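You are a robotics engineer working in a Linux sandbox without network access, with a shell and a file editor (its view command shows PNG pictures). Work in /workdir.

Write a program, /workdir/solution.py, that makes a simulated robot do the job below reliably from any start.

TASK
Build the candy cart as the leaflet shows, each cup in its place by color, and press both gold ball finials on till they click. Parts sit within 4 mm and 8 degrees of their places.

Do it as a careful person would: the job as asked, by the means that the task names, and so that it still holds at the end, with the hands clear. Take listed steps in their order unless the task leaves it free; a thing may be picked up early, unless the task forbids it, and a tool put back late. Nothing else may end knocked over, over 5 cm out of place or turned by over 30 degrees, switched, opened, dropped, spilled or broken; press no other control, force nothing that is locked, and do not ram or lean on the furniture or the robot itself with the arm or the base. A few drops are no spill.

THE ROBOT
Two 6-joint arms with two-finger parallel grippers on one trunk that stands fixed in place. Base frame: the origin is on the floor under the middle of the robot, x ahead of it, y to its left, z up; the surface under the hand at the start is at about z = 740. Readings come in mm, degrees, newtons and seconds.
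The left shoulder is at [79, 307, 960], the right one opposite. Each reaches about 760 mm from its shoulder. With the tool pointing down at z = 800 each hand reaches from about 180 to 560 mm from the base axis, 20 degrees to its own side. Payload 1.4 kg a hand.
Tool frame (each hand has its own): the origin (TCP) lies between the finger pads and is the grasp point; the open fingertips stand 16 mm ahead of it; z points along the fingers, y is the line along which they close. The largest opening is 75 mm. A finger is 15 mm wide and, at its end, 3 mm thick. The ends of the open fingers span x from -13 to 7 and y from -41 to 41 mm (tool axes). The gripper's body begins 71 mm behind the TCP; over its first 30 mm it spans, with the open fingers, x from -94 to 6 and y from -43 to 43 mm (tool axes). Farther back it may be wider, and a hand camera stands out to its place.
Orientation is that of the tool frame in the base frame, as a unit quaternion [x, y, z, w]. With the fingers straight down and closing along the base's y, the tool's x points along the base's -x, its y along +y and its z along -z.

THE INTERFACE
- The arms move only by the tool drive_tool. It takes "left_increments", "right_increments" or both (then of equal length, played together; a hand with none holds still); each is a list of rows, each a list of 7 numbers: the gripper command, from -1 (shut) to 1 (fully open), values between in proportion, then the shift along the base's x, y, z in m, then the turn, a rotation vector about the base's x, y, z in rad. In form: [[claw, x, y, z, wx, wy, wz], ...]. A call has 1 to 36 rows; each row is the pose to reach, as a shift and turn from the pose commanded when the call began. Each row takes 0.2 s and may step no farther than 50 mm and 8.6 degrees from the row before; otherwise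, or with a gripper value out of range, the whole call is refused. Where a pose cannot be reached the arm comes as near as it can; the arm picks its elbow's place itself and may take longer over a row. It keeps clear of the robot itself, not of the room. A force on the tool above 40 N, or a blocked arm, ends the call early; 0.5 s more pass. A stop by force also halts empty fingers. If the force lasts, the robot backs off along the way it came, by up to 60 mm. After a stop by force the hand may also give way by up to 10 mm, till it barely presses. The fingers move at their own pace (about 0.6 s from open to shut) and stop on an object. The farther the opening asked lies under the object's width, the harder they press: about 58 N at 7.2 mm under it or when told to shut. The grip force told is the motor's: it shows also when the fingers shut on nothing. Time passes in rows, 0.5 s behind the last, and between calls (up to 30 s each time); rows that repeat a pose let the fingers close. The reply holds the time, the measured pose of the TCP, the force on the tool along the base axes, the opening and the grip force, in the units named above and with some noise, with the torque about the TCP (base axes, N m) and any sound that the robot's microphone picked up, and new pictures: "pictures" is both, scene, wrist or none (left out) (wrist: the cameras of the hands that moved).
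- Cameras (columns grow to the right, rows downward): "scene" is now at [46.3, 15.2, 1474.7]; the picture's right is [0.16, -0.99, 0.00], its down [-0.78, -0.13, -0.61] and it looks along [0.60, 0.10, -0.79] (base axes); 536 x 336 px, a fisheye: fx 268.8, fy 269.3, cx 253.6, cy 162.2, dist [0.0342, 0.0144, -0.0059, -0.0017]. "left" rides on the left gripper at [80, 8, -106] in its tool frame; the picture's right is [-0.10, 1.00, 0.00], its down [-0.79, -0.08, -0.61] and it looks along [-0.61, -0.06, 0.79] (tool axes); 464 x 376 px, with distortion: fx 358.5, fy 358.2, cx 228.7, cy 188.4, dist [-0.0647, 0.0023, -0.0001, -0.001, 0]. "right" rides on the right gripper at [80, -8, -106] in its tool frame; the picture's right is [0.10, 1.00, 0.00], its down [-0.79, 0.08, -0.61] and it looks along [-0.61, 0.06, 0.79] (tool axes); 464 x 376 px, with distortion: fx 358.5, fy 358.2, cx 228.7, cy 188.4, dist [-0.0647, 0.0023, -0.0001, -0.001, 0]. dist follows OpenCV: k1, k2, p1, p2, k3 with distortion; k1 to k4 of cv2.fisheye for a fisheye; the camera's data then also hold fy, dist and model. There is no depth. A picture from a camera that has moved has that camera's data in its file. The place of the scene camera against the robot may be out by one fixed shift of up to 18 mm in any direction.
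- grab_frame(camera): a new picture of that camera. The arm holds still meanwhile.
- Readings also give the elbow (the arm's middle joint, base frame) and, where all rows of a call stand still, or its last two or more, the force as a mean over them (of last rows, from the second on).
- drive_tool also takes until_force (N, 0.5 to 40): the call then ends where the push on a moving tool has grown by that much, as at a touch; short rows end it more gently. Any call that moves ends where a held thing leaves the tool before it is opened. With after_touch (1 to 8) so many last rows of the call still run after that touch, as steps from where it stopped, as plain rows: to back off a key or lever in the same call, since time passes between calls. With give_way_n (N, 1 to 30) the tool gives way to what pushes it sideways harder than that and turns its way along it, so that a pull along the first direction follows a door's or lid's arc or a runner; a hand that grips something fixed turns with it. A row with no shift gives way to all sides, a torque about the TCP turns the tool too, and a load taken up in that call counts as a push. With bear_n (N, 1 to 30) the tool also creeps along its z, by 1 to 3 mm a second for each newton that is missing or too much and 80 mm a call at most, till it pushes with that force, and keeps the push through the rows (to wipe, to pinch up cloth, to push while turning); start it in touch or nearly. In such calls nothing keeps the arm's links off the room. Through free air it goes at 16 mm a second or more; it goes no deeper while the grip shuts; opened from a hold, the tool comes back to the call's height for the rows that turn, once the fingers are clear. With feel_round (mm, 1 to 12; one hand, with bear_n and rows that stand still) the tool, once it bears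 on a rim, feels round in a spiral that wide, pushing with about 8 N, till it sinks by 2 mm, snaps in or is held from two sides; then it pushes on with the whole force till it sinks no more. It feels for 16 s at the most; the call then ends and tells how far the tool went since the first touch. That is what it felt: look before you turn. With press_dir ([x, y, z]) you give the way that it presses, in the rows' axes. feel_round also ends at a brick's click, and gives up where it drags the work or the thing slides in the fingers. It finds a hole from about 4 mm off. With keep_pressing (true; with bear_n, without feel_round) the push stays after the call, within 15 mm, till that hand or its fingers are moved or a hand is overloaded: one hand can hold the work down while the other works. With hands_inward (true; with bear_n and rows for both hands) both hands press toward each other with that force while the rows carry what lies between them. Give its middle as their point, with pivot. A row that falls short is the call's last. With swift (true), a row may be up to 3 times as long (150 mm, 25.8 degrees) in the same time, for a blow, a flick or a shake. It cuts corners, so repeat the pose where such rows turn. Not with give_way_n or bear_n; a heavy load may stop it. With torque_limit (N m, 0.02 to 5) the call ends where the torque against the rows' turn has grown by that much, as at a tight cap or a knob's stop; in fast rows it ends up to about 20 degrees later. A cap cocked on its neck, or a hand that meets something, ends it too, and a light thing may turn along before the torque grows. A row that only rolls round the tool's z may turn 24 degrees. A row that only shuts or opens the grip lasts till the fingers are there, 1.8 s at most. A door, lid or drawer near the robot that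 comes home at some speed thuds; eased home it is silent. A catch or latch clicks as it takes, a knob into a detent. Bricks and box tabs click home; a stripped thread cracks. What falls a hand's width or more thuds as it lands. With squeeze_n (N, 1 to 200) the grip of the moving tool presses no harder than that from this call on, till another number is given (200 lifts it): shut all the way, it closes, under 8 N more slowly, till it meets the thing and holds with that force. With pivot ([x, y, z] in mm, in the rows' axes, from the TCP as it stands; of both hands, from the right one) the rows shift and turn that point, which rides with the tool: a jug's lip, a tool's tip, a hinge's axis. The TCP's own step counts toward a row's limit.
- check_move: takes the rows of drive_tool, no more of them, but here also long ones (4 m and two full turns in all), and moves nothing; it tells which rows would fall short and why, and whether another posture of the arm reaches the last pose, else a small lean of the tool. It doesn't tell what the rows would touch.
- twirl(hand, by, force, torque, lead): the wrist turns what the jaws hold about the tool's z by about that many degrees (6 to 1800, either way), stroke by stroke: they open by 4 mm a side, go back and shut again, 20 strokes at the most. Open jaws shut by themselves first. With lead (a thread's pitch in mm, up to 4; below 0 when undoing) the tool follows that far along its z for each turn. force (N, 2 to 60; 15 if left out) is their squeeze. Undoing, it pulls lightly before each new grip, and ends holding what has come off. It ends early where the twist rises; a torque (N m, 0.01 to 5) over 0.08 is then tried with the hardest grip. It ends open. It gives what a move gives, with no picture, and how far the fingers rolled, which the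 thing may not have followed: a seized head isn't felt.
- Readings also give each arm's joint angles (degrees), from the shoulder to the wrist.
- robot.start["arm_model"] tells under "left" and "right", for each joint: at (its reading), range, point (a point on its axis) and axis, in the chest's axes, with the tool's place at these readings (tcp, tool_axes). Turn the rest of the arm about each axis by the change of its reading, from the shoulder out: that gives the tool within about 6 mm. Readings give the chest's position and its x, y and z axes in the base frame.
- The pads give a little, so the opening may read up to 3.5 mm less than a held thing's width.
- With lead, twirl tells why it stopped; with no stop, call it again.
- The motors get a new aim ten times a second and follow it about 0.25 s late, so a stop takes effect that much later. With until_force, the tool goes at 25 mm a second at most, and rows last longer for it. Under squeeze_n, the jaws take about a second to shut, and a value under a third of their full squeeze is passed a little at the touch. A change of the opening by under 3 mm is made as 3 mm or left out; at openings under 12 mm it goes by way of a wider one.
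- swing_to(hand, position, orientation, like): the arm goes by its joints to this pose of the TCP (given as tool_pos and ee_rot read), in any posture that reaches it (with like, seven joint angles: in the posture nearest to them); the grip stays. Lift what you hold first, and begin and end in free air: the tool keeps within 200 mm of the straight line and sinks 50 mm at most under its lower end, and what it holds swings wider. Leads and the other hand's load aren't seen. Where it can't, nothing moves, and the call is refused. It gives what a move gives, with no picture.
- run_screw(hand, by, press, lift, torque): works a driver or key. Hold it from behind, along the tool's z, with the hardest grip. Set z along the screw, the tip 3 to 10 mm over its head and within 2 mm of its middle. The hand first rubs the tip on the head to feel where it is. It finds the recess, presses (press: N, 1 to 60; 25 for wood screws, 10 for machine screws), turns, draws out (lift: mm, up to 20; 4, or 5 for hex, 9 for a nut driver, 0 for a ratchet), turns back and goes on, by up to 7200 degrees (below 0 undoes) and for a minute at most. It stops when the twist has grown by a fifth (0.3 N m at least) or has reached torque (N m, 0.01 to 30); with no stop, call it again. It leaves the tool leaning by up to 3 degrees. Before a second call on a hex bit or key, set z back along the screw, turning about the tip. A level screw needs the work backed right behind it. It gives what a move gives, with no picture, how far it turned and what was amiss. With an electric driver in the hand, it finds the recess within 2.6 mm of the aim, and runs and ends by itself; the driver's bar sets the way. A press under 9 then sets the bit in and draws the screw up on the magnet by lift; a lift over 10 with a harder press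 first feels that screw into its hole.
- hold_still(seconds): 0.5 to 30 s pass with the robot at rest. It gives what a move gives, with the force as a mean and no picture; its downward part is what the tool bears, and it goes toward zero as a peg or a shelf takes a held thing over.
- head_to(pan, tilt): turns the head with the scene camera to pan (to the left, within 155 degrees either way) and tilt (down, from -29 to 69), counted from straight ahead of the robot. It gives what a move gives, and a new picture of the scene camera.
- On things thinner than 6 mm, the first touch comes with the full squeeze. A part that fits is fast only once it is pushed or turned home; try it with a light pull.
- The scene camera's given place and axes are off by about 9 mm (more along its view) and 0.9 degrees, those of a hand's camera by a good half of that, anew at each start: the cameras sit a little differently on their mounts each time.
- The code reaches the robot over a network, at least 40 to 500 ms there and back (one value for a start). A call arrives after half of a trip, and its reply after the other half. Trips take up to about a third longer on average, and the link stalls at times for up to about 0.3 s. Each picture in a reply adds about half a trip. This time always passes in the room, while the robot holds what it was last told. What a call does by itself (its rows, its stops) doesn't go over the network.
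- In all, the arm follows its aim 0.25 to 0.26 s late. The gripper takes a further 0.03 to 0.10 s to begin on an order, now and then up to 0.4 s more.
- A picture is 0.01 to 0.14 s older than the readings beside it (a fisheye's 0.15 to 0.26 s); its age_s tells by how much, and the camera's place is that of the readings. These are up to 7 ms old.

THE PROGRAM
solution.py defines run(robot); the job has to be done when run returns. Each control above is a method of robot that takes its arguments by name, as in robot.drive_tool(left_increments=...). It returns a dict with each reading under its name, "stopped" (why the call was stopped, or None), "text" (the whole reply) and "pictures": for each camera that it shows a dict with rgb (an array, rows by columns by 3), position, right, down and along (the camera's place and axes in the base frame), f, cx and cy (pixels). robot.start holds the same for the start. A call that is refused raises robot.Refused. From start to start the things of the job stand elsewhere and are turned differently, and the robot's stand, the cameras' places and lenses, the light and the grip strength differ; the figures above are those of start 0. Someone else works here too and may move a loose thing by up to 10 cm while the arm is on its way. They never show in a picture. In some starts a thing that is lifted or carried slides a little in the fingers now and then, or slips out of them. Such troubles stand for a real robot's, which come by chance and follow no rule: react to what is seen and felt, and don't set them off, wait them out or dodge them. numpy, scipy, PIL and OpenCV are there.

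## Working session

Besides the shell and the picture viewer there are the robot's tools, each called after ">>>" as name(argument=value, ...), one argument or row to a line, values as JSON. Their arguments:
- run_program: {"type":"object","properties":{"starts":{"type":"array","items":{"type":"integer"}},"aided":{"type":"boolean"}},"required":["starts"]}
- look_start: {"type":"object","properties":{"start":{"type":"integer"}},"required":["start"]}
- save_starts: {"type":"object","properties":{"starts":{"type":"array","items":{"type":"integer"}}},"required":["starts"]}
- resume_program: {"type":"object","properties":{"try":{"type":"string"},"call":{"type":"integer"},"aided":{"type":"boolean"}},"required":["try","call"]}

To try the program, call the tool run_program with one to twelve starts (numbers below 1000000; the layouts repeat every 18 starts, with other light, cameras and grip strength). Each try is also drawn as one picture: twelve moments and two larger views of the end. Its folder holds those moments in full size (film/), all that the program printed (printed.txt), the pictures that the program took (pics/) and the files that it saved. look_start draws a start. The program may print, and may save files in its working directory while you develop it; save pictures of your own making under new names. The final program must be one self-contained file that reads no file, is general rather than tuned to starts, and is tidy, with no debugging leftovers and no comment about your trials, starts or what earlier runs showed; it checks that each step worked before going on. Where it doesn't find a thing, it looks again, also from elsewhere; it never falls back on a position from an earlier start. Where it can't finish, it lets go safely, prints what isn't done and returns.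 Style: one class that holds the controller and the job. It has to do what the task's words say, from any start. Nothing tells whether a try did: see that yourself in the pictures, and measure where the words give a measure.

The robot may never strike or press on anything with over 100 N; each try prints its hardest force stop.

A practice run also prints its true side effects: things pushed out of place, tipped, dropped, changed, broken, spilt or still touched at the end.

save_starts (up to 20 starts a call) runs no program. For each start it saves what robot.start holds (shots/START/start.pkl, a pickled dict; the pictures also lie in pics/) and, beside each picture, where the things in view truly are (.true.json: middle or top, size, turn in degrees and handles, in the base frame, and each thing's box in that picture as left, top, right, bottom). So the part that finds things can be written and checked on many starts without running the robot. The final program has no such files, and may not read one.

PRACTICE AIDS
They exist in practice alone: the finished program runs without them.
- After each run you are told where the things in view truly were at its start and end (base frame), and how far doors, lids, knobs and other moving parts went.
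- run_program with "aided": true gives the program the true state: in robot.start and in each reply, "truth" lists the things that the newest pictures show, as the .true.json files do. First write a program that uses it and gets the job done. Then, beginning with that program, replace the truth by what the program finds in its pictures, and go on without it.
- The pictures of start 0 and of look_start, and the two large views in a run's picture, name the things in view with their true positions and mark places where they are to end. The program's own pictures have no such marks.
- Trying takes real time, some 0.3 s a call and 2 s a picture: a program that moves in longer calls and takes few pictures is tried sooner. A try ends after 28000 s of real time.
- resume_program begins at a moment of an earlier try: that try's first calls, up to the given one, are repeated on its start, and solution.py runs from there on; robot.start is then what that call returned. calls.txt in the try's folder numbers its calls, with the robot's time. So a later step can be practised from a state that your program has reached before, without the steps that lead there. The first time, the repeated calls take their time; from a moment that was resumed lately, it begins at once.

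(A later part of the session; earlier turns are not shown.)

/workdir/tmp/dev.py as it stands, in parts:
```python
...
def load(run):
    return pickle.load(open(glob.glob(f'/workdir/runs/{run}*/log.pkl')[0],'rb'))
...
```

```bash
cd /workdir; cat src/p3_vision.py; cat tmp/dev.py
```

```text
# ---------------------------------------------------------------- fitting shapes to pictures
# A body is (mesh, frame), with the frame given in the camera's axes.

MAT = (84, 104, 87)


def make_view(picture):
    """A picture without its lens distortion, with the gradients that the edge fits need."""
    height, width = picture["rgb"].shape[:2]
    lens = np.array([[picture["f"], 0, picture["cx"]], [0, picture.get("fy", picture["f"]), picture["cy"]], [0, 0, 1.0]])
    dist = np.array(picture.get("dist", np.zeros(5)), float)
    fisheye = picture.get("model") == "fisheye"
    f = picture["f"] * (1.15 if fisheye else 1)
    size = (int(width * 1.6), int(height * 1.45)) if fisheye else (width + 16, height + 12)
    centre = np.array([picture["cx"] / width * size[0], picture["cy"] / height * size[1]])
    pinhole = np.array([[f, 0, centre[0]], [0, f, centre[1]], [0, 0, 1.0]])
    u, v = (cv2.fisheye if fisheye else cv2).initUndistortRectifyMap(lens, dist, np.eye(3), pinhole, size, cv2.CV_32FC1)
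    image = cv2.remap(picture["rgb"].astype(np.float32), u, v, cv2.INTER_CUBIC, borderMode=cv2.BORDER_REPLICATE)
    image = cv2.GaussianBlur(np.maximum(image, 0), (0, 0), 0.7)
    level = cv2.GaussianBlur(image.mean(2), (0, 0), 2.0)[..., None] + 20
    slopes = [cv2.Scharr(image, cv2.CV_32F, a, 1 - a) / 32 for a in (1, 0)]
    axes = Rotation.from_matrix(np.array([picture[k] for k in ("right", "down", "along")]).T).as_matrix()
    return SimpleNamespace(image=image, level=level, slopes=slopes, f=f, centre=centre, size=np.array(size),
                           valid=(u > 1) & (u < width - 2) & (v > 1) & (v < height - 2),
                           frame=pose(picture["position"], axes))


def project(view, points):
    return points[..., :2] / np.maximum(points[..., 2:], 1.0) * view.f + view.centre


def rays(view, pixels):
    flat = (np.asarray(pixels, float) - view.centre) / view.f
    return np.concatenate([flat, np.ones(flat.shape[:-1] + (1,))], -1)


def pick(image, pixels):
    """Values of an image between its pixels."""
    flat = pixels.reshape(len(pixels), -1, 2).astype(np.float32)
    values = cv2.remap(image, flat, None, cv2.INTER_LINEAR, borderMode=cv2.BORDER_REPLICATE)
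    return values.reshape(pixels.shape[:-1] + (-1,))


def render(view, bodies, onto=None):
    """Draws bodies: for each pixel its nearness (1 / depth) and the face seen there (0 is the bare table)."""
    if onto is None:
        onto = SimpleNamespace(near=np.zeros(view.valid.shape, np.float32), face=np.zeros(view.valid.shape, np.int32),
                               colours=np.array([MAT], float), patches=np.zeros(1, int))
    near, seen, colours, patches, firsts = onto.near.copy(), onto.face.copy(), [onto.colours], [onto.patches], []
    across, down = [((np.arange(n) - c) / view.f).astype(np.float32) for n, c in zip(view.size, view.centre)]
    for mesh, frame in bodies:
        first = sum(map(len, patches))
        firsts.append(first)
        points, normals = carry(frame, mesh.points), mesh.normals @ frame[:3, :3].T
        offsets = (normals * carry(frame, mesh.anchors)).sum(1)
        colours.append(mesh.colours * (0.58 + 0.42 * np.maximum(normals @ view.frame[2, :3], -0.3))[:, None])
        patches.append(mesh.patches + first)
        pixels = np.c_[project(view, points), points[:, 2]]
        low, high = [op.reduceat(pixels[mesh.corners], mesh.starts) for op in (np.minimum, np.maximum)]
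        boxes = np.c_[np.maximum(low[:, :2], 0), np.minimum(high[:, :2] + 2, view.size)].astype(int)
        fine = np.round(np.clip(pixels[:, :2], -3e4, 3e4) * 16).astype(np.int32)
        for k in np.flatnonzero((offsets < 0) & (low[:, 2] > 8) & (boxes[:, :2] < boxes[:, 2:]).all(1)):
            x0, y0, x1, y1 = boxes[k]
            mask = np.zeros((y1 - y0, x1 - x0), np.uint8)
            cv2.fillPoly(mask, [fine[loop] - (16 * x0, 16 * y0) for loop in mesh.loops[k]], 1, shift=4)
            a, b, c = (normals[k] / offsets[k]).tolist()
            nearness = np.minimum((a * across[x0:x1] + c) + b * down[y0:y1, None], 1 / low[k, 2])
            front = (nearness > near[y0:y1, x0:x1]) & mask.view(bool)
            near[y0:y1, x0:x1][front] = nearness[front]
            seen[y0:y1, x0:x1][front] = first + k
    return SimpleNamespace(near=near, face=seen, colours=np.vstack(colours), patches=np.concatenate(patches), firsts=firsts)


def tinted(colours):
    """Colours with their tint enlarged, since light and shade change it least."""
    grey = colours.mean(-1, keepdims=True)
    return grey + 2.5 * (colours - grey)


def visible_edges(view, bodies, drawn, spacing):
    """Points along the edges that the drawing shows, with their normals and the step in colour expected there."""
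    found = []
    for (mesh, frame), first in zip(bodies, drawn.firsts):
        points = carry(frame, mesh.points)
        front = ((mesh.normals @ frame[:3, :3].T) * carry(frame, mesh.anchors)).sum(1) < 0
        one, two = front[mesh.sides.T]
        edges = np.flatnonzero(np.where(mesh.smooth, one != two, one | two) & (points[mesh.ends, 2] > 8).all(1))
        a, b = points[mesh.ends[edges].T]
        runs = project(view, b) - project(view, a)
        lengths = np.minimum(norm(runs, axis=1), 900) + 1e-6
        marks = np.arange(spacing / 2, lengths.sum(), spacing)
        k = np.searchsorted(np.cumsum(lengths), marks)
        part = 1 - (np.cumsum(lengths)[k] - marks) / lengths[k]
        spots = a[k] + part[:, None] * (b - a)[k]
        normals = unit(runs[k, ::-1] * [1, -1])
        beside = np.round(project(view, spots) + np.array([-1.7, 1.7])[:, None, None] * normals).astype(int)
        u, v = np.clip(beside, 0, view.size - 1).transpose(2, 0, 1)
        faces = drawn.face[v, u]
        patches, own = drawn.patches[faces], mesh.patches[mesh.sides[edges[k]].T] + first
        mine = (patches == own[0]) | (patches == own[1])
        keep = (view.valid[v, u] & (drawn.near[v, u] * (spots[:, 2] - np.where(mine, 12, 3)) < 1)).all(0)
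        keep &= (patches[0] != patches[1]) & mine.any(0)
        colours = drawn.colours[faces]
        step = tinted(colours[1] - colours[0]) / (colours.mean((0, 2))[:, None] + 20)
        found.append([value[keep] for value in (spots, normals, step, edges[k], part)])
    spots, normals, step, edges, part = map(np.concatenate, zip(*found))
    return SimpleNamespace(spots=spots, normals=normals, step=step, edges=edges, part=part)


def edge_strength(view, edges, pixels):
    """How well the picture shows each edge at its row of pixels (0 to 1), and the size of the gradient there."""
    gx, gy = pick(view.slopes[0], pixels), pick(view.slopes[1], pixels)
    nx, ny = edges.normals.T[:, :, None, None]
    across, along = tinted(gx * nx + gy * ny), tinted(gy * nx - gx * ny)
    size = np.sqrt((across ** 2).sum(2)) + 1e-6
    contrast = size / pick(view.level, pixels)[..., 0]
    agreement = (across * unit(edges.step)[:, None]).sum(2) / size
    doubt = 0.1 + 0.6 * np.exp(-(edges.step ** 2).sum(1) / 0.25)[:, None]
    straight = size ** 2 / (size ** 2 + 2 * (along ** 2).sum(2))
    return contrast ** 2 / (contrast ** 2 + 0.006) * straight * (doubt + (1 - doubt) * np.clip(agreement + 0.3, 0, 1)), size


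def edge_peaks(view, edges, reach):
    """The three likeliest places of each edge along its normal: offsets in pixels, and strengths."""
    offsets = np.arange(-reach - 1, reach + 2.0)
    pixels = project(view, edges.spots)[:, None] + offsets[:, None] * edges.normals[:, None]
    strength, size = edge_strength(view, edges, pixels)
    before, here, after = size[:, :-2], size[:, 1:-1], size[:, 2:]
    strength = strength[:, 1:-1] * ((here >= before) & (here > after))
    places = offsets[1:-1] + np.clip((after - before) / (2 * np.maximum(2 * here - before - after, 1e-6)), -0.5, 0.5)
    best = np.argsort(-strength, axis=1)[:, :3]
    return np.take_along_axis(places, best, 1), np.take_along_axis(strength, best, 1)


def edge_jacobian(view, frame, local, normals):
    """How far each edge point moves along its normal for a step of the frame."""
    points = carry(frame, local)
    slope = np.c_[normals, -(normals * points[:, :2]).sum(1) / points[:, 2]] * (view.f / points[:, 2:])
    slope = slope @ frame[:3, :3]
    return np.c_[slope, np.cross(local, slope)]


def match_weights(misses, strengths, width):
    """Shares each edge among its peaks: the mean miss and how much it counts."""
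    likely = strengths * np.exp(-0.5 * (misses / width) ** 2)
    total = likely.sum(1) + 1e-9
    return (likely * misses).sum(1) / total, total / (total + 0.25)


def settle(view, edges, drawn_at, frame, guess, stiffness, reach):
    """Moves a frame till the edges, which were drawn at another frame, lie on the picture's."""
    local = carry(inv(drawn_at), edges.spots)
    edges = SimpleNamespace(spots=carry(frame, local), normals=edges.normals, step=edges.step)
    origin = project(view, edges.spots)
    places, strengths = edge_peaks(view, edges, reach)
    for width in np.geomspace(max(reach / 2, 1.2), 0.8, 4 + reach):
        now = ((project(view, carry(frame, local)) - origin) * edges.normals).sum(1)
        misses, weights = match_weights(places - now[:, None], strengths, width)
        jacobian = edge_jacobian(view, frame, local, edges.normals)
        weighted = jacobian.T * weights / (1.5 * width) ** 2
        information = weighted @ jacobian + stiffness
        frame = moved(frame, np.linalg.solve(information, weighted @ misses + stiffness @ step_between(frame, guess)))
    off = step_between(frame, guess)
    hits = (strengths * np.exp(-0.5 * (places - now[:, None]) ** 2)).max(1)
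    return SimpleNamespace(frame=frame, cov=inv(information), score=hits.mean(), count=len(hits), strain=off @ stiffness @ off)


def best_shifts(view, edges, reach, count):
    """The shifts in the picture at which the edges match best."""
    stride = 2 if reach > 8 else 1
    steps = np.arange(-(reach // stride), reach // stride + 1) * stride
    shifts = np.stack(np.meshgrid(steps, steps), -1).reshape(-1, 2)
    some = np.linspace(0, len(edges.spots) - 1, min(len(edges.spots), 130)).astype(int)
    few = SimpleNamespace(normals=edges.normals[some], step=edges.step[some])
    scores = edge_strength(view, few, project(view, edges.spots[some])[:, None] + shifts)[0].mean(0)
    table = cv2.GaussianBlur(scores.reshape(len(steps), -1), (0, 0), 0.7)
    peaks = np.flatnonzero(table == cv2.dilate(table, np.ones((5, 5))))
    return shifts[peaks[np.argsort(-table.ravel()[peaks])[:count]]]


def fit(view, parts, guess, cov, behind=None, search=0):
    """Fits rigid parts, each a (mesh, place), whose common frame is near `guess` with covariance `cov`.

    `behind` is a drawing of everything else; `search` is how many pixels the guess may be off.
    The result holds the frame, its covariance and a score: the share of the edges that were found.
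    """
    stiffness = inv(cov)
    result = SimpleNamespace(frame=guess, cov=cov, score=0.0, count=0, strain=0.0)
    for reach in (6, 4, 3) if search else (4, 3):
        frame = result.frame
        bodies = [(mesh, frame @ place) for mesh, place in parts]
        edges = visible_edges(view, bodies, render(view, bodies, behind), 3.0)
        if len(edges.spots) < 8:
            return SimpleNamespace(frame=guess, cov=cov, score=0.0, count=0, strain=0.0)
        starts = [frame]
        if reach == 6:
            depth = np.median(edges.spots[:, 2])
            starts = [shift(*(s * depth / view.f)) @ frame for s in best_shifts(view, edges, int(search), 4)]
        tries = [settle(view, edges, frame, start, guess, stiffness, reach) for start in starts]
        result = max(tries, key=lambda r: r.score - 0.004 * r.strain)
    return result


import sys,pickle,glob,json,time,os
for _f in sorted(glob.glob('/workdir/src/p[1-3]_*.py')): exec(compile(open(_f).read(),_f,'exec'))
np.set_printoptions(precision=2,suppress=True,linewidth=170)
def load(run):
    return pickle.load(open(glob.glob(f'/workdir/runs/{run}*/log.pkl')[0],'rb'))
_c={}
def pics(run):
    if run not in _c:
        st,log=load(run); _c[run]=[r for r in log if r.get('pictures')]
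    return _c[run]
def V(run,k,cam=None):
    r=pics(run)[k]; cam=cam or list(r['pictures'])[0]
    v=make_view(r['pictures'][cam]); v.reply=r; v.cam=cam
    if cam!='scene':
        v.tool=pose(r[cam+'_tool_pos'],Rotation.from_quat(r[cam+'_ee_rot']).as_matrix()); v.width=r[cam+'_width']
    return v
def grid(ims,out,cols):
    h=max(i.shape[0] for i in ims); w=max(i.shape[1] for i in ims)
    rows=(len(ims)+cols-1)//cols
    M=np.zeros((rows*h,cols*w,3),np.uint8)
    for k,i in enumerate(ims):
        M[k//cols*h:k//cols*h+i.shape[0],k%cols*w:k%cols*w+i.shape[1]]=i
    cv2.imwrite(out,M)
def bright(im,g=0.75):
    return (255*np.clip(im/np.percentile(im,99.7),0,1)**g).astype(np.uint8)
def rectify(v,frame,x0,x1,y0,y1,sc=4,step=10,cam=None):
    """plane z=0 of frame (world)"""
    xs=np.arange(x0,x1,1/sc); ys=np.arange(y1,y0,-1/sc)
    P=np.stack([*np.meshgrid(xs,ys),np.zeros((len(ys),len(xs)))],-1)
    uv=project(v,carry((inv(v.frame)@frame) if cam is None else cam@frame,P)).astype(np.float32)
    im=np.ascontiguousarray(bright(cv2.remap(v.image,uv,None,cv2.INTER_CUBIC))[...,::-1])
    for x in range(int(np.ceil(x0/step))*step,int(x1),step):
        for y in range(int(np.ceil(y0/step))*step,int(y1),step):
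            c=(int((x-x0)*sc),int((y1-y)*sc)); cv2.circle(im,c,1,(255,0,0) if x and y else (0,0,255),-1)
        if x%(2*step)==0: cv2.putText(im,str(x),(int((x-x0)*sc)-10,12),0,0.4,(0,255,255),1)
    for y in range(int(np.ceil(y0/step))*step,int(y1),step):
        if y%(2*step)==0: cv2.putText(im,str(y),(0,int((y1-y)*sc)+4),0,0.4,(0,255,255),1)
    return im
def overlay(v,bodies,behind=None,sc=2,crop=None,flip=True,text='',spacing=3):
    e=visible_edges(v,bodies,render(v,bodies,behind),spacing)
    im=np.ascontiguousarray(cv2.resize(bright(v.image),None,fx=sc,fy=sc,interpolation=cv2.INTER_CUBIC)[...,::-1])
    uv=project(v,e.spots)
    if len(uv):
        pl,stg=edge_peaks(v,e,3); hit=(stg*np.exp(-0.5*pl**2)).max(1)
        for p,h in zip(uv,hit):
            cv2.circle(im,tuple(np.round(((p+0.5)*sc-0.5)*16).astype(int)),12,(255,255,0) if h>0.35 else (0,0,255),-1,cv2.LINE_AA,4)
        if crop is not None:
            lo=np.maximum(uv.min(0)-crop,0)*sc; hi=(uv.max(0)+crop)*sc
            im=im[int(lo[1]):int(hi[1]),int(lo[0]):int(hi[0])]
    if flip and getattr(v,'cam','')!='scene': im=im[::-1,::-1]
    im=np.ascontiguousarray(im)
    cv2.putText(im,text,(3,14),0,0.5,(0,255,255),1)
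    return im
def darkmask(v,thr=0.30):
    """hide fingers: big dark component touching the bottom"""
    g=cv2.GaussianBlur(v.image,(0,0),1.5); lum=g.mean(2); sat=(g.max(2)-g.min(2))
    m=((lum<thr*np.percentile(lum,90)+12)&(sat<0.2*lum+4)).astype(np.uint8)
    m=cv2.morphologyEx(m,cv2.MORPH_OPEN,np.ones((7,7))); m[-50:]=1; m[:120]=0
    n,l=cv2.connectedComponents(m); m=(l==l[-1,200]).astype(np.uint8)
    v.valid=v.valid&~(cv2.dilate(m,np.ones((9,9)))>0)
    return v
def refine(build,P,free,obs,iters=5,sig=3.0,verbose=True):
    """obs: list of dict(view, frame(cam), behind, cov). build(P)->mesh or list of meshes"""
    P=dict(P); P0=dict(P)
    for it in range(iters):
        ms=build(P); ms=ms if isinstance(ms,list) else [ms]
        D=[]
        for k in free:
            Q=dict(P); Q[k]+=0.02; m2=build(Q); m2=m2 if isinstance(m2,list) else [m2]
            assert all(len(a.points)==len(b.points) for a,b in zip(ms,m2)),k
            D.append([(b.points-a.points)/0.02 for a,b in zip(ms,m2)])
        n=len(free); H=np.eye(n)/sig**2; g=np.array([P0[k]-P[k] for k in free])/sig**2; back=[]; sc=[]
        for o in obs:
            v=o['view']; mi=o.get('mesh',0); m=ms[mi]; o.setdefault('guess',o['frame']); S=inv(o.get('cov',spread(20,6)))
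            r=fit(v,[(m,np.eye(4))],o['frame'],o.get('cov',spread(20,6)),o.get('behind')); o['frame']=r.frame; sc.append(r.score)
            b=[(m,o['frame'])]; e=visible_edges(v,b,render(v,b,o.get('behind')),2.0)
            if len(e.spots)<8: back.append(None); continue
            pl,stg=edge_peaks(v,e,4); miss,w=match_weights(pl,stg,2.0 if it<iters-2 else 1.0)
            Jp=edge_jacobian(v,o['frame'],carry(inv(o['frame']),e.spots),e.normals)
            en=m.ends[e.edges]
            Jd=np.array([((d[mi][en[:,0]]*(1-e.part[:,None])+d[mi][en[:,1]]*e.part[:,None])*Jp[:,:3]).sum(1) for d in D]).T
            A=(Jp.T*w)@Jp+S; Bm=(Jp.T*w)@Jd; a=(Jp.T*w)@miss+S@step_between(o['frame'],o['guess'])
            H+=(Jd.T*w)@Jd-Bm.T@inv(A)@Bm; g+=(Jd.T*w)@miss-Bm.T@inv(A)@a; back.append((A,Bm,a))
        d=np.linalg.solve(H,g)
        for k,x in zip(free,d): P[k]+=x
        for o,bk in zip(obs,back):
            if bk: o['frame']=moved(o['frame'],np.linalg.solve(bk[0],bk[2]-bk[1]@d))
    if verbose:
        print('scores',np.round(sc,2)); print(' '.join(f'{k}={P[k]:.2f}({s:.2f})' for k,s in zip(free,np.sqrt(np.diag(inv(H))))))
    return P
WOOD=(215,175,120); BURNT=(60,45,40); DOWEL=(215,150,95); GOLD=(215,170,60); WHITE=(215,210,205); PINK=(215,115,150); MDF=(175,145,115)
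UPX=turn(X,90)   # outline (x,z), thickness along -y
UPY=turn(Z,90)@turn(X,90)  # outline (y,z), thickness along x
```

```bash
cd /workdir; cat tmp/kin.py tmp/base0.py tmp/fine1.py
```

```text
import numpy as np
from scipy.spatial.transform import Rotation as Rot
DOWN=np.array([[-1.,0,0],[0,1,0],[0,0,-1]])
def rotv(w):
    a=np.linalg.norm(w)
    if a<1e-12: return np.eye(3)
    k=w/a; K=np.array([[0,-k[2],k[1]],[k[2],0,-k[0]],[-k[1],k[0],0]])
    return np.eye(3)+np.sin(a)*K+(1-np.cos(a))*K@K
def logr(R):
    return Rot.from_matrix(R).as_rotvec()
def rz(a): return rotv(np.radians([0,0,a]))
def ry(a): return rotv(np.radians([0,a,0]))
def rx(a): return rotv(np.radians([a,0,0]))
J=[0,1,3,4,5,6]
class Arm:
    def __init__(s,start,h):
        m=start['arm_model'][h]; c=np.array(start['chest position']); A=np.array(start['chest axes']).T
        s.q0=np.array(m['at'])[J]; s.lim=np.array(m['range'])[J]
        s.pt=np.array(m['point'])[J]@A.T+c; s.ax=np.array(m['axis'])[J]@A.T
        s.ax/=np.linalg.norm(s.ax,axis=1)[:,None]
        s.p0=A@np.array(m['tcp'])+c
        u,_,v=np.linalg.svd(A@np.array(m['tool_axes']).T); s.R0=u@v
    def fk(s,q,jac=False):
        R=np.eye(3); t=np.zeros(3); P=[];Z=[]
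        for i in range(6):
            P.append(R@s.pt[i]+t); Z.append(R@s.ax[i])
            r=rotv(s.ax[i]*np.radians(q[i]-s.q0[i]))
            t=t+R@(s.pt[i]-r@s.pt[i]); R=R@r
        p=R@s.p0+t; R=R@s.R0
        if jac:
            P=np.array(P);Z=np.array(Z)
            return p,R,np.r_[np.cross(Z,p-P).T,Z.T],P
        return p,R
    def ik(s,p,R,q=None,margin=0,it=40):
        q=np.array(s.q0 if q is None else q,float)
        W=np.array([1,1,1,200,200,200.])
        for _ in range(it):
            p1,R1,Jm,_=s.fk(q,True)
            e=np.r_[p-p1,logr(R@R1.T)]*W
            if np.linalg.norm(e)<0.02: break
            A=Jm*W[:,None]
            d=np.degrees(np.linalg.solve(A.T@A+25*np.eye(6),A.T@e))
            d*=min(1,25/np.abs(d).max())
            q=np.clip(q+d,s.lim[:,0]+margin,s.lim[:,1]-margin)
        return q,np.linalg.norm(e)
import numpy as np
from scipy.spatial.transform import Rotation as Rot
DOWN=np.array([[-1.,0,0],[0,1,0],[0,0,-1]])
def rotv(w):
    a=np.linalg.norm(w)
    if a<1e-12: return np.eye(3)
    k=w/a; K=np.array([[0,-k[2],k[1]],[k[2],0,-k[0]],[-k[1],k[0],0]])
    return np.eye(3)+np.sin(a)*K+(1-np.cos(a))*K@K
def logr(R):
    return Rot.from_matrix(R).as_rotvec()
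def rz(a): return rotv(np.radians([0,0,a]))
def ry(a): return rotv(np.radians([0,a,0]))
def rx(a): return rotv(np.radians([a,0,0]))
J=[0,1,3,4,5,6]
class Arm:
    def __init__(s,start,h):
        m=start['arm_model'][h]; c=np.array(start['chest position']); A=np.array(start['chest axes']).T
        s.q0=np.array(m['at'])[J]; s.lim=np.array(m['range'])[J]
        s.pt=np.array(m['point'])[J]@A.T+c; s.ax=np.array(m['axis'])[J]@A.T
        s.ax/=np.linalg.norm(s.ax,axis=1)[:,None]
        s.p0=A@np.array(m['tcp'])+c
        u,_,v=np.linalg.svd(A@np.array(m['tool_axes']).T); s.R0=u@v
    def fk(s,q,jac=False):
        R=np.eye(3); t=np.zeros(3); P=[];Z=[]
        for i in range(6):
            P.append(R@s.pt[i]+t); Z.append(R@s.ax[i])
            r=rotv(s.ax[i]*np.radians(q[i]-s.q0[i]))
            t=t+R@(s.pt[i]-r@s.pt[i]); R=R@r
        p=R@s.p0+t; R=R@s.R0
        if jac:
            P=np.array(P);Z=np.array(Z)
            return p,R,np.r_[np.cross(Z,p-P).T,Z.T],P
        return p,R
    def ik(s,p,R,q=None,margin=0,it=40):
        q=np.array(s.q0 if q is None else q,float)
        W=np.array([1,1,1,200,200,200.])
        for _ in range(it):
            p1,R1,Jm,_=s.fk(q,True)
            e=np.r_[p-p1,logr(R@R1.T)]*W
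            if np.linalg.norm(e)<0.02: break
            A=Jm*W[:,None]
            d=np.degrees(np.linalg.solve(A.T@A+25*np.eye(6),A.T@e))
            d*=min(1,25/np.abs(d).max())
            q=np.clip(q+d,s.lim[:,0]+margin,s.lim[:,1]-margin)
        return q,np.linalg.norm(e)
import cv2, pickle, json, os, time
def campose(start,h):
    p=start['pictures'][h]; R=Rot.from_quat(start[h+'_ee_rot']).as_matrix(); t=np.array(start[h+'_tool_pos'])
    C=np.array([p['right'],p['down'],p['along']]).T
    u,_,v=np.linalg.svd(R.T@C)
    return R.T@(np.array(p['position'])-t), u@v
class B:
    def __init__(s,robot):
        s.r=robot; s.last=robot.start
        s.arm={h:Arm(robot.start,h) for h in ('left','right')}
        s.q={h:s.arm[h].q0.copy() for h in s.arm}
        s.cam={h:campose(robot.start,h) for h in s.arm}
        s.claw={'left':1.,'right':1.}
        s.log=[]
    def rows(s,h,qs):
        a=s.arm[h]; p0,R0=a.fk(s.q[h]); out=[]
        for q in qs:
            p,R=a.fk(q); out.append([s.claw[h],*((p-p0)/1000),*logr(R@R0.T)])
        return out
    def path(s,h,qs,pictures='none',hold=0,tag='',**k):
        qs=list(qs)+[qs[-1]]*hold; full=[]
        for qa,qb in zip([s.q[h]]+qs,qs):
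            A=s.arm[h].fk(qa);Bq=s.arm[h].fk(qb)
            m=int(np.ceil(max(np.linalg.norm(A[0]-Bq[0])/45,np.degrees(np.linalg.norm(logr(A[1]@Bq[1].T)))/8.2,0.1)))
            full+=[qa+(qb-qa)*j/m for j in range(1,m+1)]
        qs=full
        for i in range(0,len(qs),36):
            part=qs[i:i+36]
            s.last=s.r.drive_tool(**{h+'_increments':s.rows(h,part)},pictures=pictures if i+36>=len(qs) else 'none',**k)
            s.q[h]=np.array(part[-1])
        s.last['qcmd']={k:v.copy() for k,v in s.q.items()}; s.last['tag']=tag
        s.log.append(s.last)
        if s.last['stopped']: print('STOP',tag,s.last['stopped'])
        return s.last
    def jmove(s,h,q,claw=None,**k):
        if claw is not None: s.claw[h]=claw
        q0=s.q[h]; n=1
        while True:
            qs=[q0+(q-q0)*i/n for i in range(n+1)]
            P=[s.arm[h].fk(x) for x in qs]
            if all(np.linalg.norm(a[0]-b[0])<42 and np.degrees(np.linalg.norm(logr(a[1]@b[1].T)))<8 for a,b in zip(P,P[1:])): break
            n+=1
        return s.path(h,qs[1:],**k)
    def move(s,h,p,R,claw=None,step=40,**k):
        if claw is not None: s.claw[h]=claw
        p0,R0=s.arm[h].fk(s.q[h]); p=np.array(p,float)
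        w=logr(R@R0.T)
        n=int(max(1,np.ceil(np.linalg.norm(p-p0)/step),np.ceil(np.degrees(np.linalg.norm(w))/8)))
        q=s.q[h]; qs=[]
        for i in range(1,n+1):
            q,e=s.arm[h].ik(p0+(p-p0)*i/n,rotv(w*i/n)@R0,q); qs.append(q)
            if e>1: print('IK err',e,p)
        return s.path(h,qs,**k)
    def viewq(s,h,X,dist,az,el,up=14,zmin=790):
        d=np.array([np.cos(np.radians(az))*np.cos(np.radians(el)),np.sin(np.radians(az))*np.cos(np.radians(el)),-np.sin(np.radians(el))])
        c=np.array(X)-d*dist; best=None
        r0=np.array([-np.sin(np.radians(az)),np.cos(np.radians(az)),0])
        for roll in sorted(range(-180,180,15),key=abs):
            r=rotv(d*np.radians(roll))@r0
            C=np.array([r,np.cross(d,r),d]).T@rx(-up)
            R=C@s.cam[h][1].T; p=c-R@s.cam[h][0]
            if p[2]<zmin or (p+R@[-94,0,-80])[2]<zmin: continue
            q,e=s.arm[h].ik(p,R,margin=2)
            if e<0.5: return q
    def view(s,h,X,dist,az,el,lift=60,tag='',**k):
        q=s.viewq(h,X,dist,az,el,**k)
        if q is None: print('no view',h,X,dist,az,el); return
        a=s.arm[h]; q0=s.q[h]
        if lift:
            n=8; qs=[]
            for i in range(1,n+1):
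                qq=q0+(q-q0)*i/n; p,R=a.fk(qq)
                qs.append(qq if i==n else a.ik(p+[0,0,lift*min(1,2*np.sin(np.pi*i/n))],R,qq,margin=1)[0])
            full=[]
            for qa,qb in zip([q0]+qs,qs):
                A=a.fk(qa);Bq=a.fk(qb)
                m=int(np.ceil(max(np.linalg.norm(A[0]-Bq[0])/40,np.degrees(np.linalg.norm(logr(A[1]@Bq[1].T)))/7,0.1)))
                full+=[qa+(qb-qa)*j/m for j in range(1,m+1)]
            return s.path(h,full,pictures='wrist',hold=2,tag=tag)
        return s.jmove(h,q,pictures='wrist',hold=2,tag=tag)
    def save(s):
        pickle.dump((s.r.start,s.log),open('log.pkl','wb'))
from dev import *
from kin import *
def precise(a,r,h):
    q0=np.array(r[h+'_joint angles'])[J]; p,R,Jm,_=a.fk(q0,True)
    e=np.r_[np.array(r[h+'_tool_pos'])-p,logr(Rot.from_quat(r[h+'_ee_rot']).as_matrix()@R.T)]
    w=np.r_[np.full(3,1/0.1),np.full(3,1/0.0008)]; A=np.radians(Jm)*w[:,None]
    return q0+np.linalg.solve(A.T@A+np.eye(6)/0.04**2,A.T@(e*w))
if __name__=='__main__':
  st,log=load(sys.argv[1]); h='left'; a=Arm(st,h); G={}
  for i,r in enumerate(log):
    r['q']=precise(a,r,h)
    if r['tag'][:1] in('A','C','D'): G.setdefault(r['tag'],[]).append(np.r_[r['q']-r['qcmd'][h],r[h+'_tool_pos']-a.fk(r['qcmd'][h])[0]])
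    if r['tag'][:1]=='B': G.setdefault(r['tag'],[]).append(np.r_[r['q']-log[i-1]['q'],np.array(r[h+'_tool_pos'])-log[i-1][h+'_tool_pos']])
  for k,v in G.items(): print(f'{k:12s}',np.mean(v,0),np.std(v,0))
```

```bash
cd /workdir/tmp; for f in m_deck.py m_deck2.py m_parts.py m_more.py m_more2.py m_finger.py m_finger2.py; do echo "#### $f"; sed -n '1,/__main__/p' $f; done; python3 -c "
import pickle,glob
for f in sorted(glob.glob('P_*.pkl')):
    P=pickle.load(open(f,'rb')); print(f,{k:round(float(v),2) for k,v in P.items()} if isinstance(P,dict) else P)
"
```

```text
#### m_deck.py
from dev import *
def top(P):
    p=SimpleNamespace(**P)
    cups=[ring(p.cr,k*p.cx) for k in (-1,0,1)]
    slots=[oblong(p.rl,p.rw,a*p.rx,b*p.ry) for a in (-1,1) for b in (-1,1)]+[oblong(p.uw,p.ul,a*p.ux) for a in (-1,1)]
    f=prism(oblong(p.L,p.W,corner=p.c),-p.t,0,WOOD,BURNT,cups+slots)
    for c in cups: f.append(([at_height(c,-p.cd)],WOOD))
    return f
P=dict(L=214,W=90,c=4,t=12,cr=18,cx=55,cd=6,rl=20,rw=6,rx=50,ry=38,uw=6,ul=27,ux=96)
if __name__=='__main__':
#### m_deck2.py
from m_deck import *
P=dict(L=214.5,W=96.3,c=4.8,t=11.6,cr=18.6,cx=54,cd=5.6,rl=20,rw=5.8,rx=48,ry=39,uw=5.8,ul=28,ux=95,
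 H=65,lx=87,lt=6,lo=44,lo2=40,li=32,li2=24,lz=-32,
 ax=30,az=-20,ar=6.5,al=82,ac=1.2,px=73,pr=2.7,bw=7,bl=48,bz=-32,
 hy=33,ht=6,h0=-152,h0z=-0.5,h1=-130,h1z=-9.5,h2z=-12,h3z=-1,h4=-127.5,h4z=4.5,h5=-128.5,h5z=16,h6=-130.5,h7=-133,h8=-135.5,h8z=16,nz=7,h9=-146,h10=-148.5,h11=-151,tz=22)
def deck(P):
    p=SimpleNamespace(**P); f=top(P)
    leg=[(-p.lo,-p.H),(-p.li,-p.H),(-p.li2,p.lz),(p.li2,p.lz),(p.li,-p.H),(p.lo,-p.H),(p.lo2,-p.t),(-p.lo2,-p.t)]
    hook=[(p.h0,p.h0z),(p.h1,p.h1z),(-p.L/2,p.h2z),(-p.L/2,p.h3z),(p.h4,p.h4z),(p.h5,p.h5z),(p.h6,p.tz),(p.h7,p.tz),(p.h8,p.h8z),(p.h8,p.nz),(p.h9,p.nz),(p.h9,p.h8z),(p.h10,p.tz),(p.h11,p.tz)]
    for s in (-1,1):
        f+=placed(shift(s*p.lx)@UPY,prism(leg,-p.lt/2,p.lt/2,WOOD,BURNT))
        f+=placed(shift(0,s*p.hy)@UPX,prism(hook,-p.ht/2,p.ht/2,WOOD,BURNT))
        a=np.radians(np.arange(16)*22.5); x=p.pr*np.cos(a)
        f.append(([np.c_[p.ax+x,s*p.px+p.pr*np.sin(a),np.full(16,p.az+p.ar+0.1)]],(40,25,15)))
    f+=placed(shift(p.ax,0,p.az)@UPX,lathe([(0,-p.al),(p.ar-p.ac,-p.al),(p.ar,-p.al+p.ac),(p.ar,-p.bl),(p.ar,p.bl),(p.ar,p.al-p.ac),(p.ar-p.ac,p.al),(0,p.al)],DOWEL))
    f+=prism(oblong(2*p.bw,2*p.bl,p.ax),p.bz,-p.t-0.1,WOOD)
    return solid(f)
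if __name__=='__main__':
#### m_parts.py
from dev import *
def pnp(v,P3,uv):
    K=np.array([[v.f,0,v.centre[0]],[0,v.f,v.centre[1]],[0,0,1]])
    ok,r,t=cv2.solvePnP(np.array(P3,float),np.array(uv,float),K,None,flags=cv2.SOLVEPNP_SQPNP)
    return pose(t.ravel())@turn(r.ravel())
TAB=(85,60,45)
def tab(w,d,c,t,x=0): return placed(shift(x)@UPX,prism(mirrored([(w/2-c,-d),(w/2,-d+c),(w/2,-0.05)]),-t/2,t/2,TAB))
PR=dict(pitch=14,r=7,zc=17,hz=15,hr=2.2,t=6,tw=19.5,td=10,tc=1.2,tt=5.4,tx=48)
def rail(P):
    p=SimpleNamespace(**P)
    o=[(-5.5*p.pitch,0),(5.5*p.pitch,0)]
    for k in range(5,-6,-1):
        a=np.radians(np.linspace(0,180,9))[:9 if k==-5 else 8]; o+=list(np.c_[k*p.pitch+p.pitch/2*np.cos(a),p.zc+p.r*np.sin(a)])
    f=placed(UPX,prism(o,-p.t/2,p.t/2,WHITE,BURNT,[ring(p.hr,k*p.pitch,p.hz,12) for k in range(-5,6)]))
    return solid(f+tab(p.tw,p.td,p.tc,p.tt,p.tx)+tab(p.tw,p.td,p.tc,p.tt,-p.tx))
PU=dict(h=112,t=6,tw=27.5,td=11,tc=1.2,tt=5.4,pr=3,ph=17,pc=1,sz=92,sR=7.5,sr=3.2,**{f'w{i}':w for i,w in enumerate([22,21.7,20.5,18,15,13.3,13,14.5,17.5,20.5,21.7,22,22])})
def upright(P):
    p=SimpleNamespace(**P)
    o=mirrored([(P[f'w{i}'],p.h*i/12) for i in range(13)])
    a=np.radians(90+36*np.arange(10)); r=np.where(np.arange(10)%2,p.sr,p.sR)
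    f=placed(UPX,prism(o,-p.t/2,p.t/2,WHITE,BURNT,[np.c_[r*np.cos(a),p.sz+r*np.sin(a)]]))
    f+=lathe([(p.pr,p.h+0.05),(p.pr,p.h+p.ph-p.pc),(p.pr-p.pc,p.h+p.ph),(0,p.h+p.ph)],DOWEL,16)
    return solid(f+tab(p.tw,p.td,p.tc,p.tt))
PW=dict(R=45,ri=36,sw=2.2,rh=13,t=6,hr=11,hl=8,br=6.4,bc=0.8,hc=0.6)
def wheel(P):
    p=SimpleNamespace(**P); holes=[]
    for k in range(8):
        a,b=np.degrees(np.arcsin(p.sw/p.ri)),np.degrees(np.arcsin(p.sw/p.rh))
        holes.append(np.vstack([ring(p.ri,count=6,start=45*k+a,end=45*k+45-a),ring(p.rh,count=2,start=45*k+45-b,end=45*k+b)]))
    f=prism(ring(p.R,count=64),-p.t/2,p.t/2,PINK,BURNT,holes+[ring(9)])
    f+=lathe([(p.br,-p.hl+p.bc),(p.br+p.bc,-p.hl),(p.hr,-p.hl),(p.hr,p.hl),(p.br+p.bc,p.hl),(p.br,p.hl-p.bc),(p.br,-p.hl+p.bc)],WHITE)
    return solid(placed(UPX,f))
def track(m,W,keys,search=30,cov=spread(8,3),thr=0.45,yaws=(0,),axis=Z):
    obs=[]
    for key in keys:
        v=darkmask(V(*key)); best=None
        for a in yaws:
            r=fit(v,[(m,np.eye(4))],inv(v.frame)@W@turn(axis,a),cov,search=search); r=fit(v,[(m,np.eye(4))],r.frame,cov,search=4)
            if best is None or r.score>best.score: best=r
        print(key,round(best.score,2),best.count,end='; ')
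        if best.score>thr and best.count>40: obs.append(dict(view=v,frame=best.frame,key=key))
    print(); return obs
if __name__=='__main__':
#### m_more.py
from m_parts import *
from m_finger import loft,DARK
CPINK=(225,135,175); CWHITE=(230,230,225)
PC=dict(L=234,W=100,t=4.5,vh=20.5,vt=2,vi=0,hx=95,hr=3.3,bl=65,bw=22,bh=14,bc=2.5,sl=20.5,sw=4.5)
def canopy(P):
    p=SimpleNamespace(**P); s=p.L/13; f=[]
    for k in range(-6,7):
        col=CWHITE if k%2 else CPINK
        f.append(([at_height(oblong(s,p.W,k*s),p.t)]+([at_height(ring(p.hr,np.sign(k)*p.hx,0,16)[::-1],p.t)] if abs(k)==5 else []),col))
        a=np.radians(np.linspace(180,360,7)); o=np.vstack([np.c_[k*s+(s/2-.02)*np.cos(a),-p.vh+s/2+s/2*np.sin(a)],[(k*s+s/2-.02,-.03),(k*s-s/2+.02,-.03)]])
        for y in (-1,1): f+=placed(shift(0,y*(p.W/2-p.vi-p.vt/2))@UPX,prism(o,-p.vt/2,p.vt/2,col))
    f+=prism(oblong(p.L,p.W),0,p.t,CWHITE,BURNT,[ring(p.hr,x,0,16) for x in (-p.hx,p.hx)])[1:]
    f+=prism(oblong(p.bl,p.bw,corner=p.bc),p.t+.05,p.t+p.bh,CWHITE,None,[oblong(p.sl,p.sw)])
    f.append(([at_height(oblong(p.sl+.05,p.sw+.05),p.t+p.bh-1)],(90,90,85)))
    return solid(f)
PP=dict(H=29,r=6.5,sr=2.2,c=0.8,z0=10.5,z1=13.5,z2=26,rt=4,rb=3)
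def pin(P):
    p=SimpleNamespace(**P)
    return solid(lathe([(0,0),(p.sr-p.c,0),(p.sr,p.c),(p.sr,p.z0),(p.rb,p.z0+.05),(p.r,p.z1),(p.r,p.z2),(p.rt,p.H),(0,p.H)],GOLD,20))
PH=dict(L=103,r=5,kr=9,k0=39,k1=41.5,k2=48,kr0=6.5,kr2=6)
def handle(P):
    p=SimpleNamespace(**P); k=lathe([(p.r+.02,p.k0),(p.kr0,p.k0),(p.kr,p.k1),(p.kr,p.k2),(p.kr2,p.L/2),(0,p.L/2)],GOLD,20)
    return solid(placed(UPX,k+placed(turn(X,180),k)+lathe([(p.r,-p.k0),(p.r,p.k0)],DOWEL,20)))
PD=dict(L=74,W=26,t=3,y=30,pt=7,px=5.5,pw=6,top=22,low=16)
def cradle(P):
    p=SimpleNamespace(**P); f=prism(oblong(p.W,p.L),0,p.t,MDF)
    for s in (-1,1): f+=placed(shift(0,s*p.y)@UPX,prism(mirrored([(p.px+p.pw,p.t+.05),(p.px+p.pw,p.top),(p.px,p.top),(p.px,p.low)]),-p.pt/2,p.pt/2,MDF))
    return solid(f)
PK=dict(H=34,R=22,r=17,w=1.2,fill=29)
def cup(P,col=(200,110,45),fill=(200,180,70)):
    p=SimpleNamespace(**P); ri=p.r+(p.R-p.r)*p.fill/p.H-p.w
    return solid(lathe([(0,0),(p.r,0),(p.R,p.H),(p.R-p.w,p.H),(ri,p.fill)],col,32)+lathe([(ri-.02,p.fill),(0,p.fill)],fill,32))
if __name__=='__main__':
#### m_more2.py
from m_more import *
L=lambda n:pickle.load(open(f'P_{n}.pkl','rb'))
for n in ('deck','rail','upright','wheel'): print(n,{k:round(v,2) for k,v in L(n).items()})
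RA,UP=rail(L('rail')),upright(L('upright'))
def faces(m): return [([m.points[l] for l in ls],tuple(c)) for ls,c in zip(m.loops,m.colours)]
Q=turn(Z,-90)
PRK=dict(x0=-22,x1=215,w=105,c=3,h=18,sl=70,sw=7,r1=60,r2=120,ux=185,uy=45)
def rack(P):
    p=SimpleNamespace(**P); f=prism(oblong(p.x1-p.x0,2*p.w,(p.x0+p.x1)/2,0,p.c),0,p.h,MDF,BURNT)
    for x in (p.r1,p.r2): f+=placed(shift(x,0,p.h+.2)@Q,faces(RA))
    for y in (-1,1): f+=placed(shift(p.ux,y*p.uy,p.h+.2)@Q,faces(UP))
    for y in (-52,52): f+=placed(shift(0,y,51)@UPY,prism(ring(45,count=48),-3,3,PINK,BURNT,[ring(37,count=48)]))
    return solid(f)
ims=[]
obs=track(rack(PRK),pose((345,405,740)),[('005',k) for k in (0,1,2,3,4)],search=40,thr=0.25,yaws=(0,-3,3))
P=refine(rack,PRK,['x0','x1','w','h','c'],obs,sig=4,iters=9)
ims+=[overlay(o['view'],[(rack(P),o['frame'])],sc=1.6,crop=8,text=str(o['key'])) for o in obs[:2]]
B=[(17,1),(17.2,2.6),(21.5,3),(25.2,5.4),(27.6,9.2),(28.2,12.6),(27.4,17.4),(26,23),(26.6,27),(30,30.5),(27,33),(25.8,36.3),(26.4,41.6),(28,47.4),(27.6,52.3),(25.2,56.1),(21.3,58.6),(16.5,58.6),(11.6,57.1),(7.7,55.8),(3.9,56.8),(0,60)]
PB=dict(tw=22,td=9,tc=1,t=4,z0=0,**{f'x{i}':b[0] for i,b in enumerate(B)},**{f'y{i}':b[1] for i,b in enumerate(B)})
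SL=(40,40,42)
def board(P,tabs=True):
    p=SimpleNamespace(**P); o=mirrored([(P[f'x{i}'],P[f'y{i}']) for i in range(len(B))])
    return solid(placed(UPX,prism(o,-p.t/2,p.t/2,SL,TAB))+placed(UPX,prism(mirrored([(p.tw/2-p.tc,-p.td),(p.tw/2,-p.td+p.tc),(p.tw/2,.9)]),-1.9,1.9,TAB)))
PS=dict(a=-130,b=45,w=45,c=3,h=18,h1=-60,h2=-105,hr=2.6)
def stand(P):
    p=SimpleNamespace(**P)
    return solid(prism(oblong(p.b-p.a,p.w,(p.a+p.b)/2,0,p.c),-p.h,0,MDF,BURNT,[ring(p.hr,p.h1,0,12),ring(p.hr,p.h2,0,12),oblong(22.5,4.6)]))
def both(P): return solid(faces(stand(P))+faces(board(P)))
P0={**PS,**PB}
obs=track(both(P0),pose((335,-137,758))@Q,[('005',k) for k in (5,6,7,8,9)]+[('008',9)],search=25,thr=0.3)
for o in obs:
    v=V(*o['key']); Pf,T=L('finger'); from m_finger2 import sections
    o['view']=v; o['behind']=render(v,[(solid(sum([loft([a[::s]*[1,1,1] for a in sections(Pf,s,v.width+.05)],DARK) for s in (1,-1)],[])),inv(v.frame)@v.tool@shift(0,1,0))])
P=refine(both,P0,[k for k in P0 if k not in('z0','x9',f'x{len(B)-1}','td','tc','tw','h')],obs,sig=.8,iters=7)
print([(round(P[f'x{i}'],1),round(P[f'y{i}'],1)) for i in range(len(B))])
ims+=[overlay(o['view'],[(both(P),o['frame'])],o['behind'],sc=2.4,crop=8,text=str(o['key']))[:600,:760] for o in obs[:2]]
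grid(ims,'a.png',2)
#### m_finger.py
from dev import *
DARK=(45,45,47)
def loft(sections,colour):
    faces=[([sections[0][::-1]],colour),([sections[-1]],colour)]
    for a,b in zip(sections,sections[1:]):
        for k in range(len(a)):
            faces+=[([np.array([a[k-1],a[k],b[k]])],colour),([np.array([a[k-1],b[k],b[k-1]])],colour)]
    return faces
PF={}
for i,(z,xb,xf,yi,yo,xo) in enumerate([(-58,-66,6,3,32,6),(-48,-58,6,3,31,6),(-25,-40,6,1.5,19,6),(0,-20,6,0.3,7.5,6),(11,-12,5,0,3.5,5),(16,-8,1,0,1.5,1)]):
    PF.update({f'z{i}':z,f'xb{i}':xb,f'xf{i}':xf,f'yi{i}':yi,f'yo{i}':yo,f'xo{i}':xo})
def finger(P,s,w):
    S=[np.array([[P[f'xb{i}'],P[f'yi{i}'],P[f'z{i}']],[P[f'xf{i}'],P[f'yi{i}'],P[f'z{i}']],[P[f'xo{i}'],P[f'yo{i}'],P[f'z{i}']],[P[f'xb{i}'],P[f'yo{i}']*.8+P[f'yi{i}']*.2,P[f'z{i}']]])+[0,w/2,0] for i in range(6)]
    return loft([(x*[1,s,1])[::s] for x in S],DARK)
def hand(P,w): return solid(finger(P,1,w+0.05)+finger(P,-1,w+0.05))
if __name__=='__main__':
#### m_finger2.py
from m_finger import *
from scipy.optimize import least_squares
K=np.array([1,1,1,57.3,57.3,57.3])
def silhouette(v):
    g=cv2.GaussianBlur(v.image,(0,0),0.6); lum=g.mean(2); sat=g.max(2)-g.min(2)
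    gr=(g[...,1]-(g[...,0]+g[...,2])/2)/lum; m=((lum<np.percentile(lum[-30:-8,150:330],60)*1.4)&(gr<0.07)).astype(np.uint8); m[-40:]=1; m[:130]=0
    m=cv2.morphologyEx(m,cv2.MORPH_OPEN,np.ones((3,3))); n,l=cv2.connectedComponents(m); m=(l==l[-1,200]).astype(np.uint8)
    m=cv2.morphologyEx(m,cv2.MORPH_CLOSE,np.ones((3,3)))
    c=max(cv2.findContours(m,cv2.RETR_EXTERNAL,cv2.CHAIN_APPROX_NONE)[0],key=len)[:,0].astype(float)
    t=np.roll(c,-3,0)-np.roll(c,3,0); n=unit(t[:,::-1]*[1,-1]); ok=(c[:,1]<320)&(c[:,0]>15)&(c[:,0]<460); c=c[ok][::2]; n=n[ok][::2]
    o=np.arange(-4,4.01,0.25); px=c[:,None]+o[:,None]*n[:,None]
    s=norm(pick(v.slopes[0],px)*n[:,0,None,None]+pick(v.slopes[1],px)*n[:,1,None,None],axis=2); k=s.argmax(1)
    return (c+o[k][:,None]*n)[s.max(1)>4]
def sections(P,s,w):
    return [np.array([[P[f'xb{i}'],P[f'yi{i}'],P[f'z{i}']],[P[f'xf{i}'],P[f'yi{i}'],P[f'z{i}']],[P[f'xf{i}'],P[f'yo{i}'],P[f'z{i}']],[P[f'xb{i}'],P[f'yo{i}']*.6+P[f'yi{i}']*.4,P[f'z{i}']]])*[1,s,1]+[0,s*w/2,0] for i in range(6)]
def sd(pts,P,v,T):
    best=np.full(len(pts),1e9)
    for s in (1,-1):
        S=[project(v,carry(T,x)) for x in sections(P,s,v.width)]
        for a,b in zip(S,S[1:]):
            Q=np.vstack([a,b]); H=Q[cv2.convexHull(Q.astype(np.float32),returnPoints=False)[:,0]]
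            n=unit((np.roll(H,-1,0)-H)[:,::-1]*[1,-1]); best=np.minimum(best,((pts[:,None]-H)*n).sum(2).max(1))
    return best
if __name__=='__main__':
P_canopy.pkl {'L': 234.0, 'W': 100.12, 't': 5.65, 'vh': 17.36, 'vt': 2.0, 'vi': 0.01, 'hx': 94.97, 'hr': 3.41, 'bl': 64.13, 'bw': 22.16, 'bh': 16.11, 'bc': 3.2, 'sl': 22.51, 'sw': 4.69}
P_cradle.pkl {'L': 69.41, 'W': 27.98, 't': 0.5, 'y': 29.85, 'pt': 7.44, 'px': 5.87, 'pw': 5.05, 'top': 20.09, 'low': 16.32}
P_deck.pkl {'L': 214.37, 'W': 96.33, 'c': 4.73, 't': 11.72, 'cr': 18.54, 'cx': 54.0, 'cd': 5.65, 'rl': 20.03, 'rw': 5.81, 'rx': 48.01, 'ry': 38.97, 'uw': 5.82, 'ul': 28.13, 'ux': 94.96, 'H': 65.85, 'lx': 87.03, 'lt': 5.9, 'lo': 44.01, 'lo2': 39.95, 'li': 31.87, 'li2': 23.89, 'lz': -32.14, 'ax': 30.11, 'az': -19.27, 'ar': 5.88, 'al': 82.25, 'ac': 0.97, 'px': 73.06, 'pr': 2.42, 'bw': 6.76, 'bl': 48.03, 'bz': -29.28, 'hy': 32.99, 'ht': 5.94, 'h0': -153.01, 'h0z': 0.08, 'h1': -129.9, 'h1z': -8.06, 'h2z': -12.01, 'h3z': 0.13, 'h4': -127.95, 'h4z': 4.12, 'h5': -129.23, 'h5z': 15.92, 'h6': -129.93, 'h7': -132.95, 'h8': -135.57, 'h8z': 17.18, 'nz': 7.16, 'h9': -146.46, 'h10': -149.06, 'h11': -152.16, 'tz': 22.2}
P_finger.pkl ({'z0': np.float64(-59.456529411726166), 'xb0': np.float64(-66.09593382690733), 'xf0': np.float64(8.197006620842284), 'yi0': np.float64(4.0057999888203115), 'yo0': np.float64(24.417961505992906), 'z1': np.float64(-47.60872670925973), 'xb1': np.float64(-58.898874036760176), 'xf1': np.float64(5.811842733877447), 'yi1': np.float64(3.0488835213843504), 'yo1': np.float64(22.63495123823373), 'z2': np.float64(-21.365895540914604), 'xb2': np.float64(-38.20947003307026), 'xf2': np.float64(6.171874807739392), 'yi2': np.float64(1.4928663353440605), 'yo2': np.float64(11.266340280523872), 'z3': np.float64(-8.679274565398915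), 'xb3': np.float64(-26.32284930441746), 'xf3': np.float64(5.2144826448405), 'yi3': np.float64(0.5671650400921185), 'yo3': np.float64(7.3616261859168475), 'z4': np.float64(14.13824691231371), 'xb4': np.float64(-6.8032296243033255), 'xf4': np.float64(6.296750787484079), 'yi4': np.float64(0.07192496172160863), 'yo4': np.float64(2.8234900224963932), 'z5': np.float64(15.310194046108814), 'xb5': np.float64(-5.117880717477463), 'xf5': np.float64(1.3150172507691504), 'yi5': np.float64(0.1648829030440299), 'yo5': np.float64(1.2000000000000002)}, {'left': array([[-8.80936796e-02,  9.96109820e-01, -2.17495297e-03,
        -7.04695305e+00],
       [-7.88228982e-01, -7.10438426e-02, -6.11267409e-01,
        -2.42285077e-01],
       [-6.09043985e-01, -5.21344343e-02,  7.91421142e-01,
         1.34674017e+02],
       [ 0.00000000e+00,  0.00000000e+00,  0.00000000e+00,
         1.00000000e+00]]), 'right': array([[ 1.00671885e-01,  9.94797455e-01, -1.55946800e-02,
        -3.74476826e+00],
       [-7.87142016e-01,  7.00513966e-02, -6.12780750e-01,
        -3.29835915e+00],
       [-6.08500302e-01,  7.39650213e-02,  7.90099081e-01,
         1.34385713e+02],
       [ 0.00000000e+00,  0.00000000e+00,  0.00000000e+00,
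         1.00000000e+00]])})
P_handle.pkl {'L': 103.0, 'r': 4.68, 'kr': 8.94, 'k0': 37.49, 'k1': 40.52, 'k2': 48.49, 'kr0': 5.78, 'kr2': 5.99}
P_pin.pkl {'H': 29.0, 'r': 6.33, 'sr': 2.28, 'c': -0.08, 'z0': 10.82, 'z1': 14.13, 'z2': 25.69, 'rt': 3.99, 'rb': 2.77}
P_rail.pkl {'pitch': 14.0, 'r': 6.83, 'zc': 17.44, 'hz': 15.16, 'hr': 2.17, 't': 5.87, 'tw': 20.02, 'td': 10.87, 'tc': 1.16, 'tt': 5.56, 'tx': 47.95}
P_upright.pkl {'h': 112.17, 't': 5.95, 'tw': 27.92, 'td': 10.52, 'tc': 1.84, 'tt': 5.73, 'pr': 2.85, 'ph': 16.13, 'pc': 0.57, 'sz': 92.03, 'sR': 8.04, 'sr': 3.89, 'w0': 22.05, 'w1': 22.13, 'w2': 21.57, 'w3': 19.36, 'w4': 16.41, 'w5': 13.93, 'w6': 12.93, 'w7': 13.99, 'w8': 16.5, 'w9': 19.51, 'w10': 21.63, 'w11': 22.04, 'w12': 22.0}
P_wheel.pkl {'R': 45.0, 'ri': 36.83, 'sw': 2.28, 'rh': 13.14, 't': 5.87, 'hr': 11.09, 'hl': 7.94, 'br': 6.19, 'bc': 0.33, 'hc': 0.6}
```

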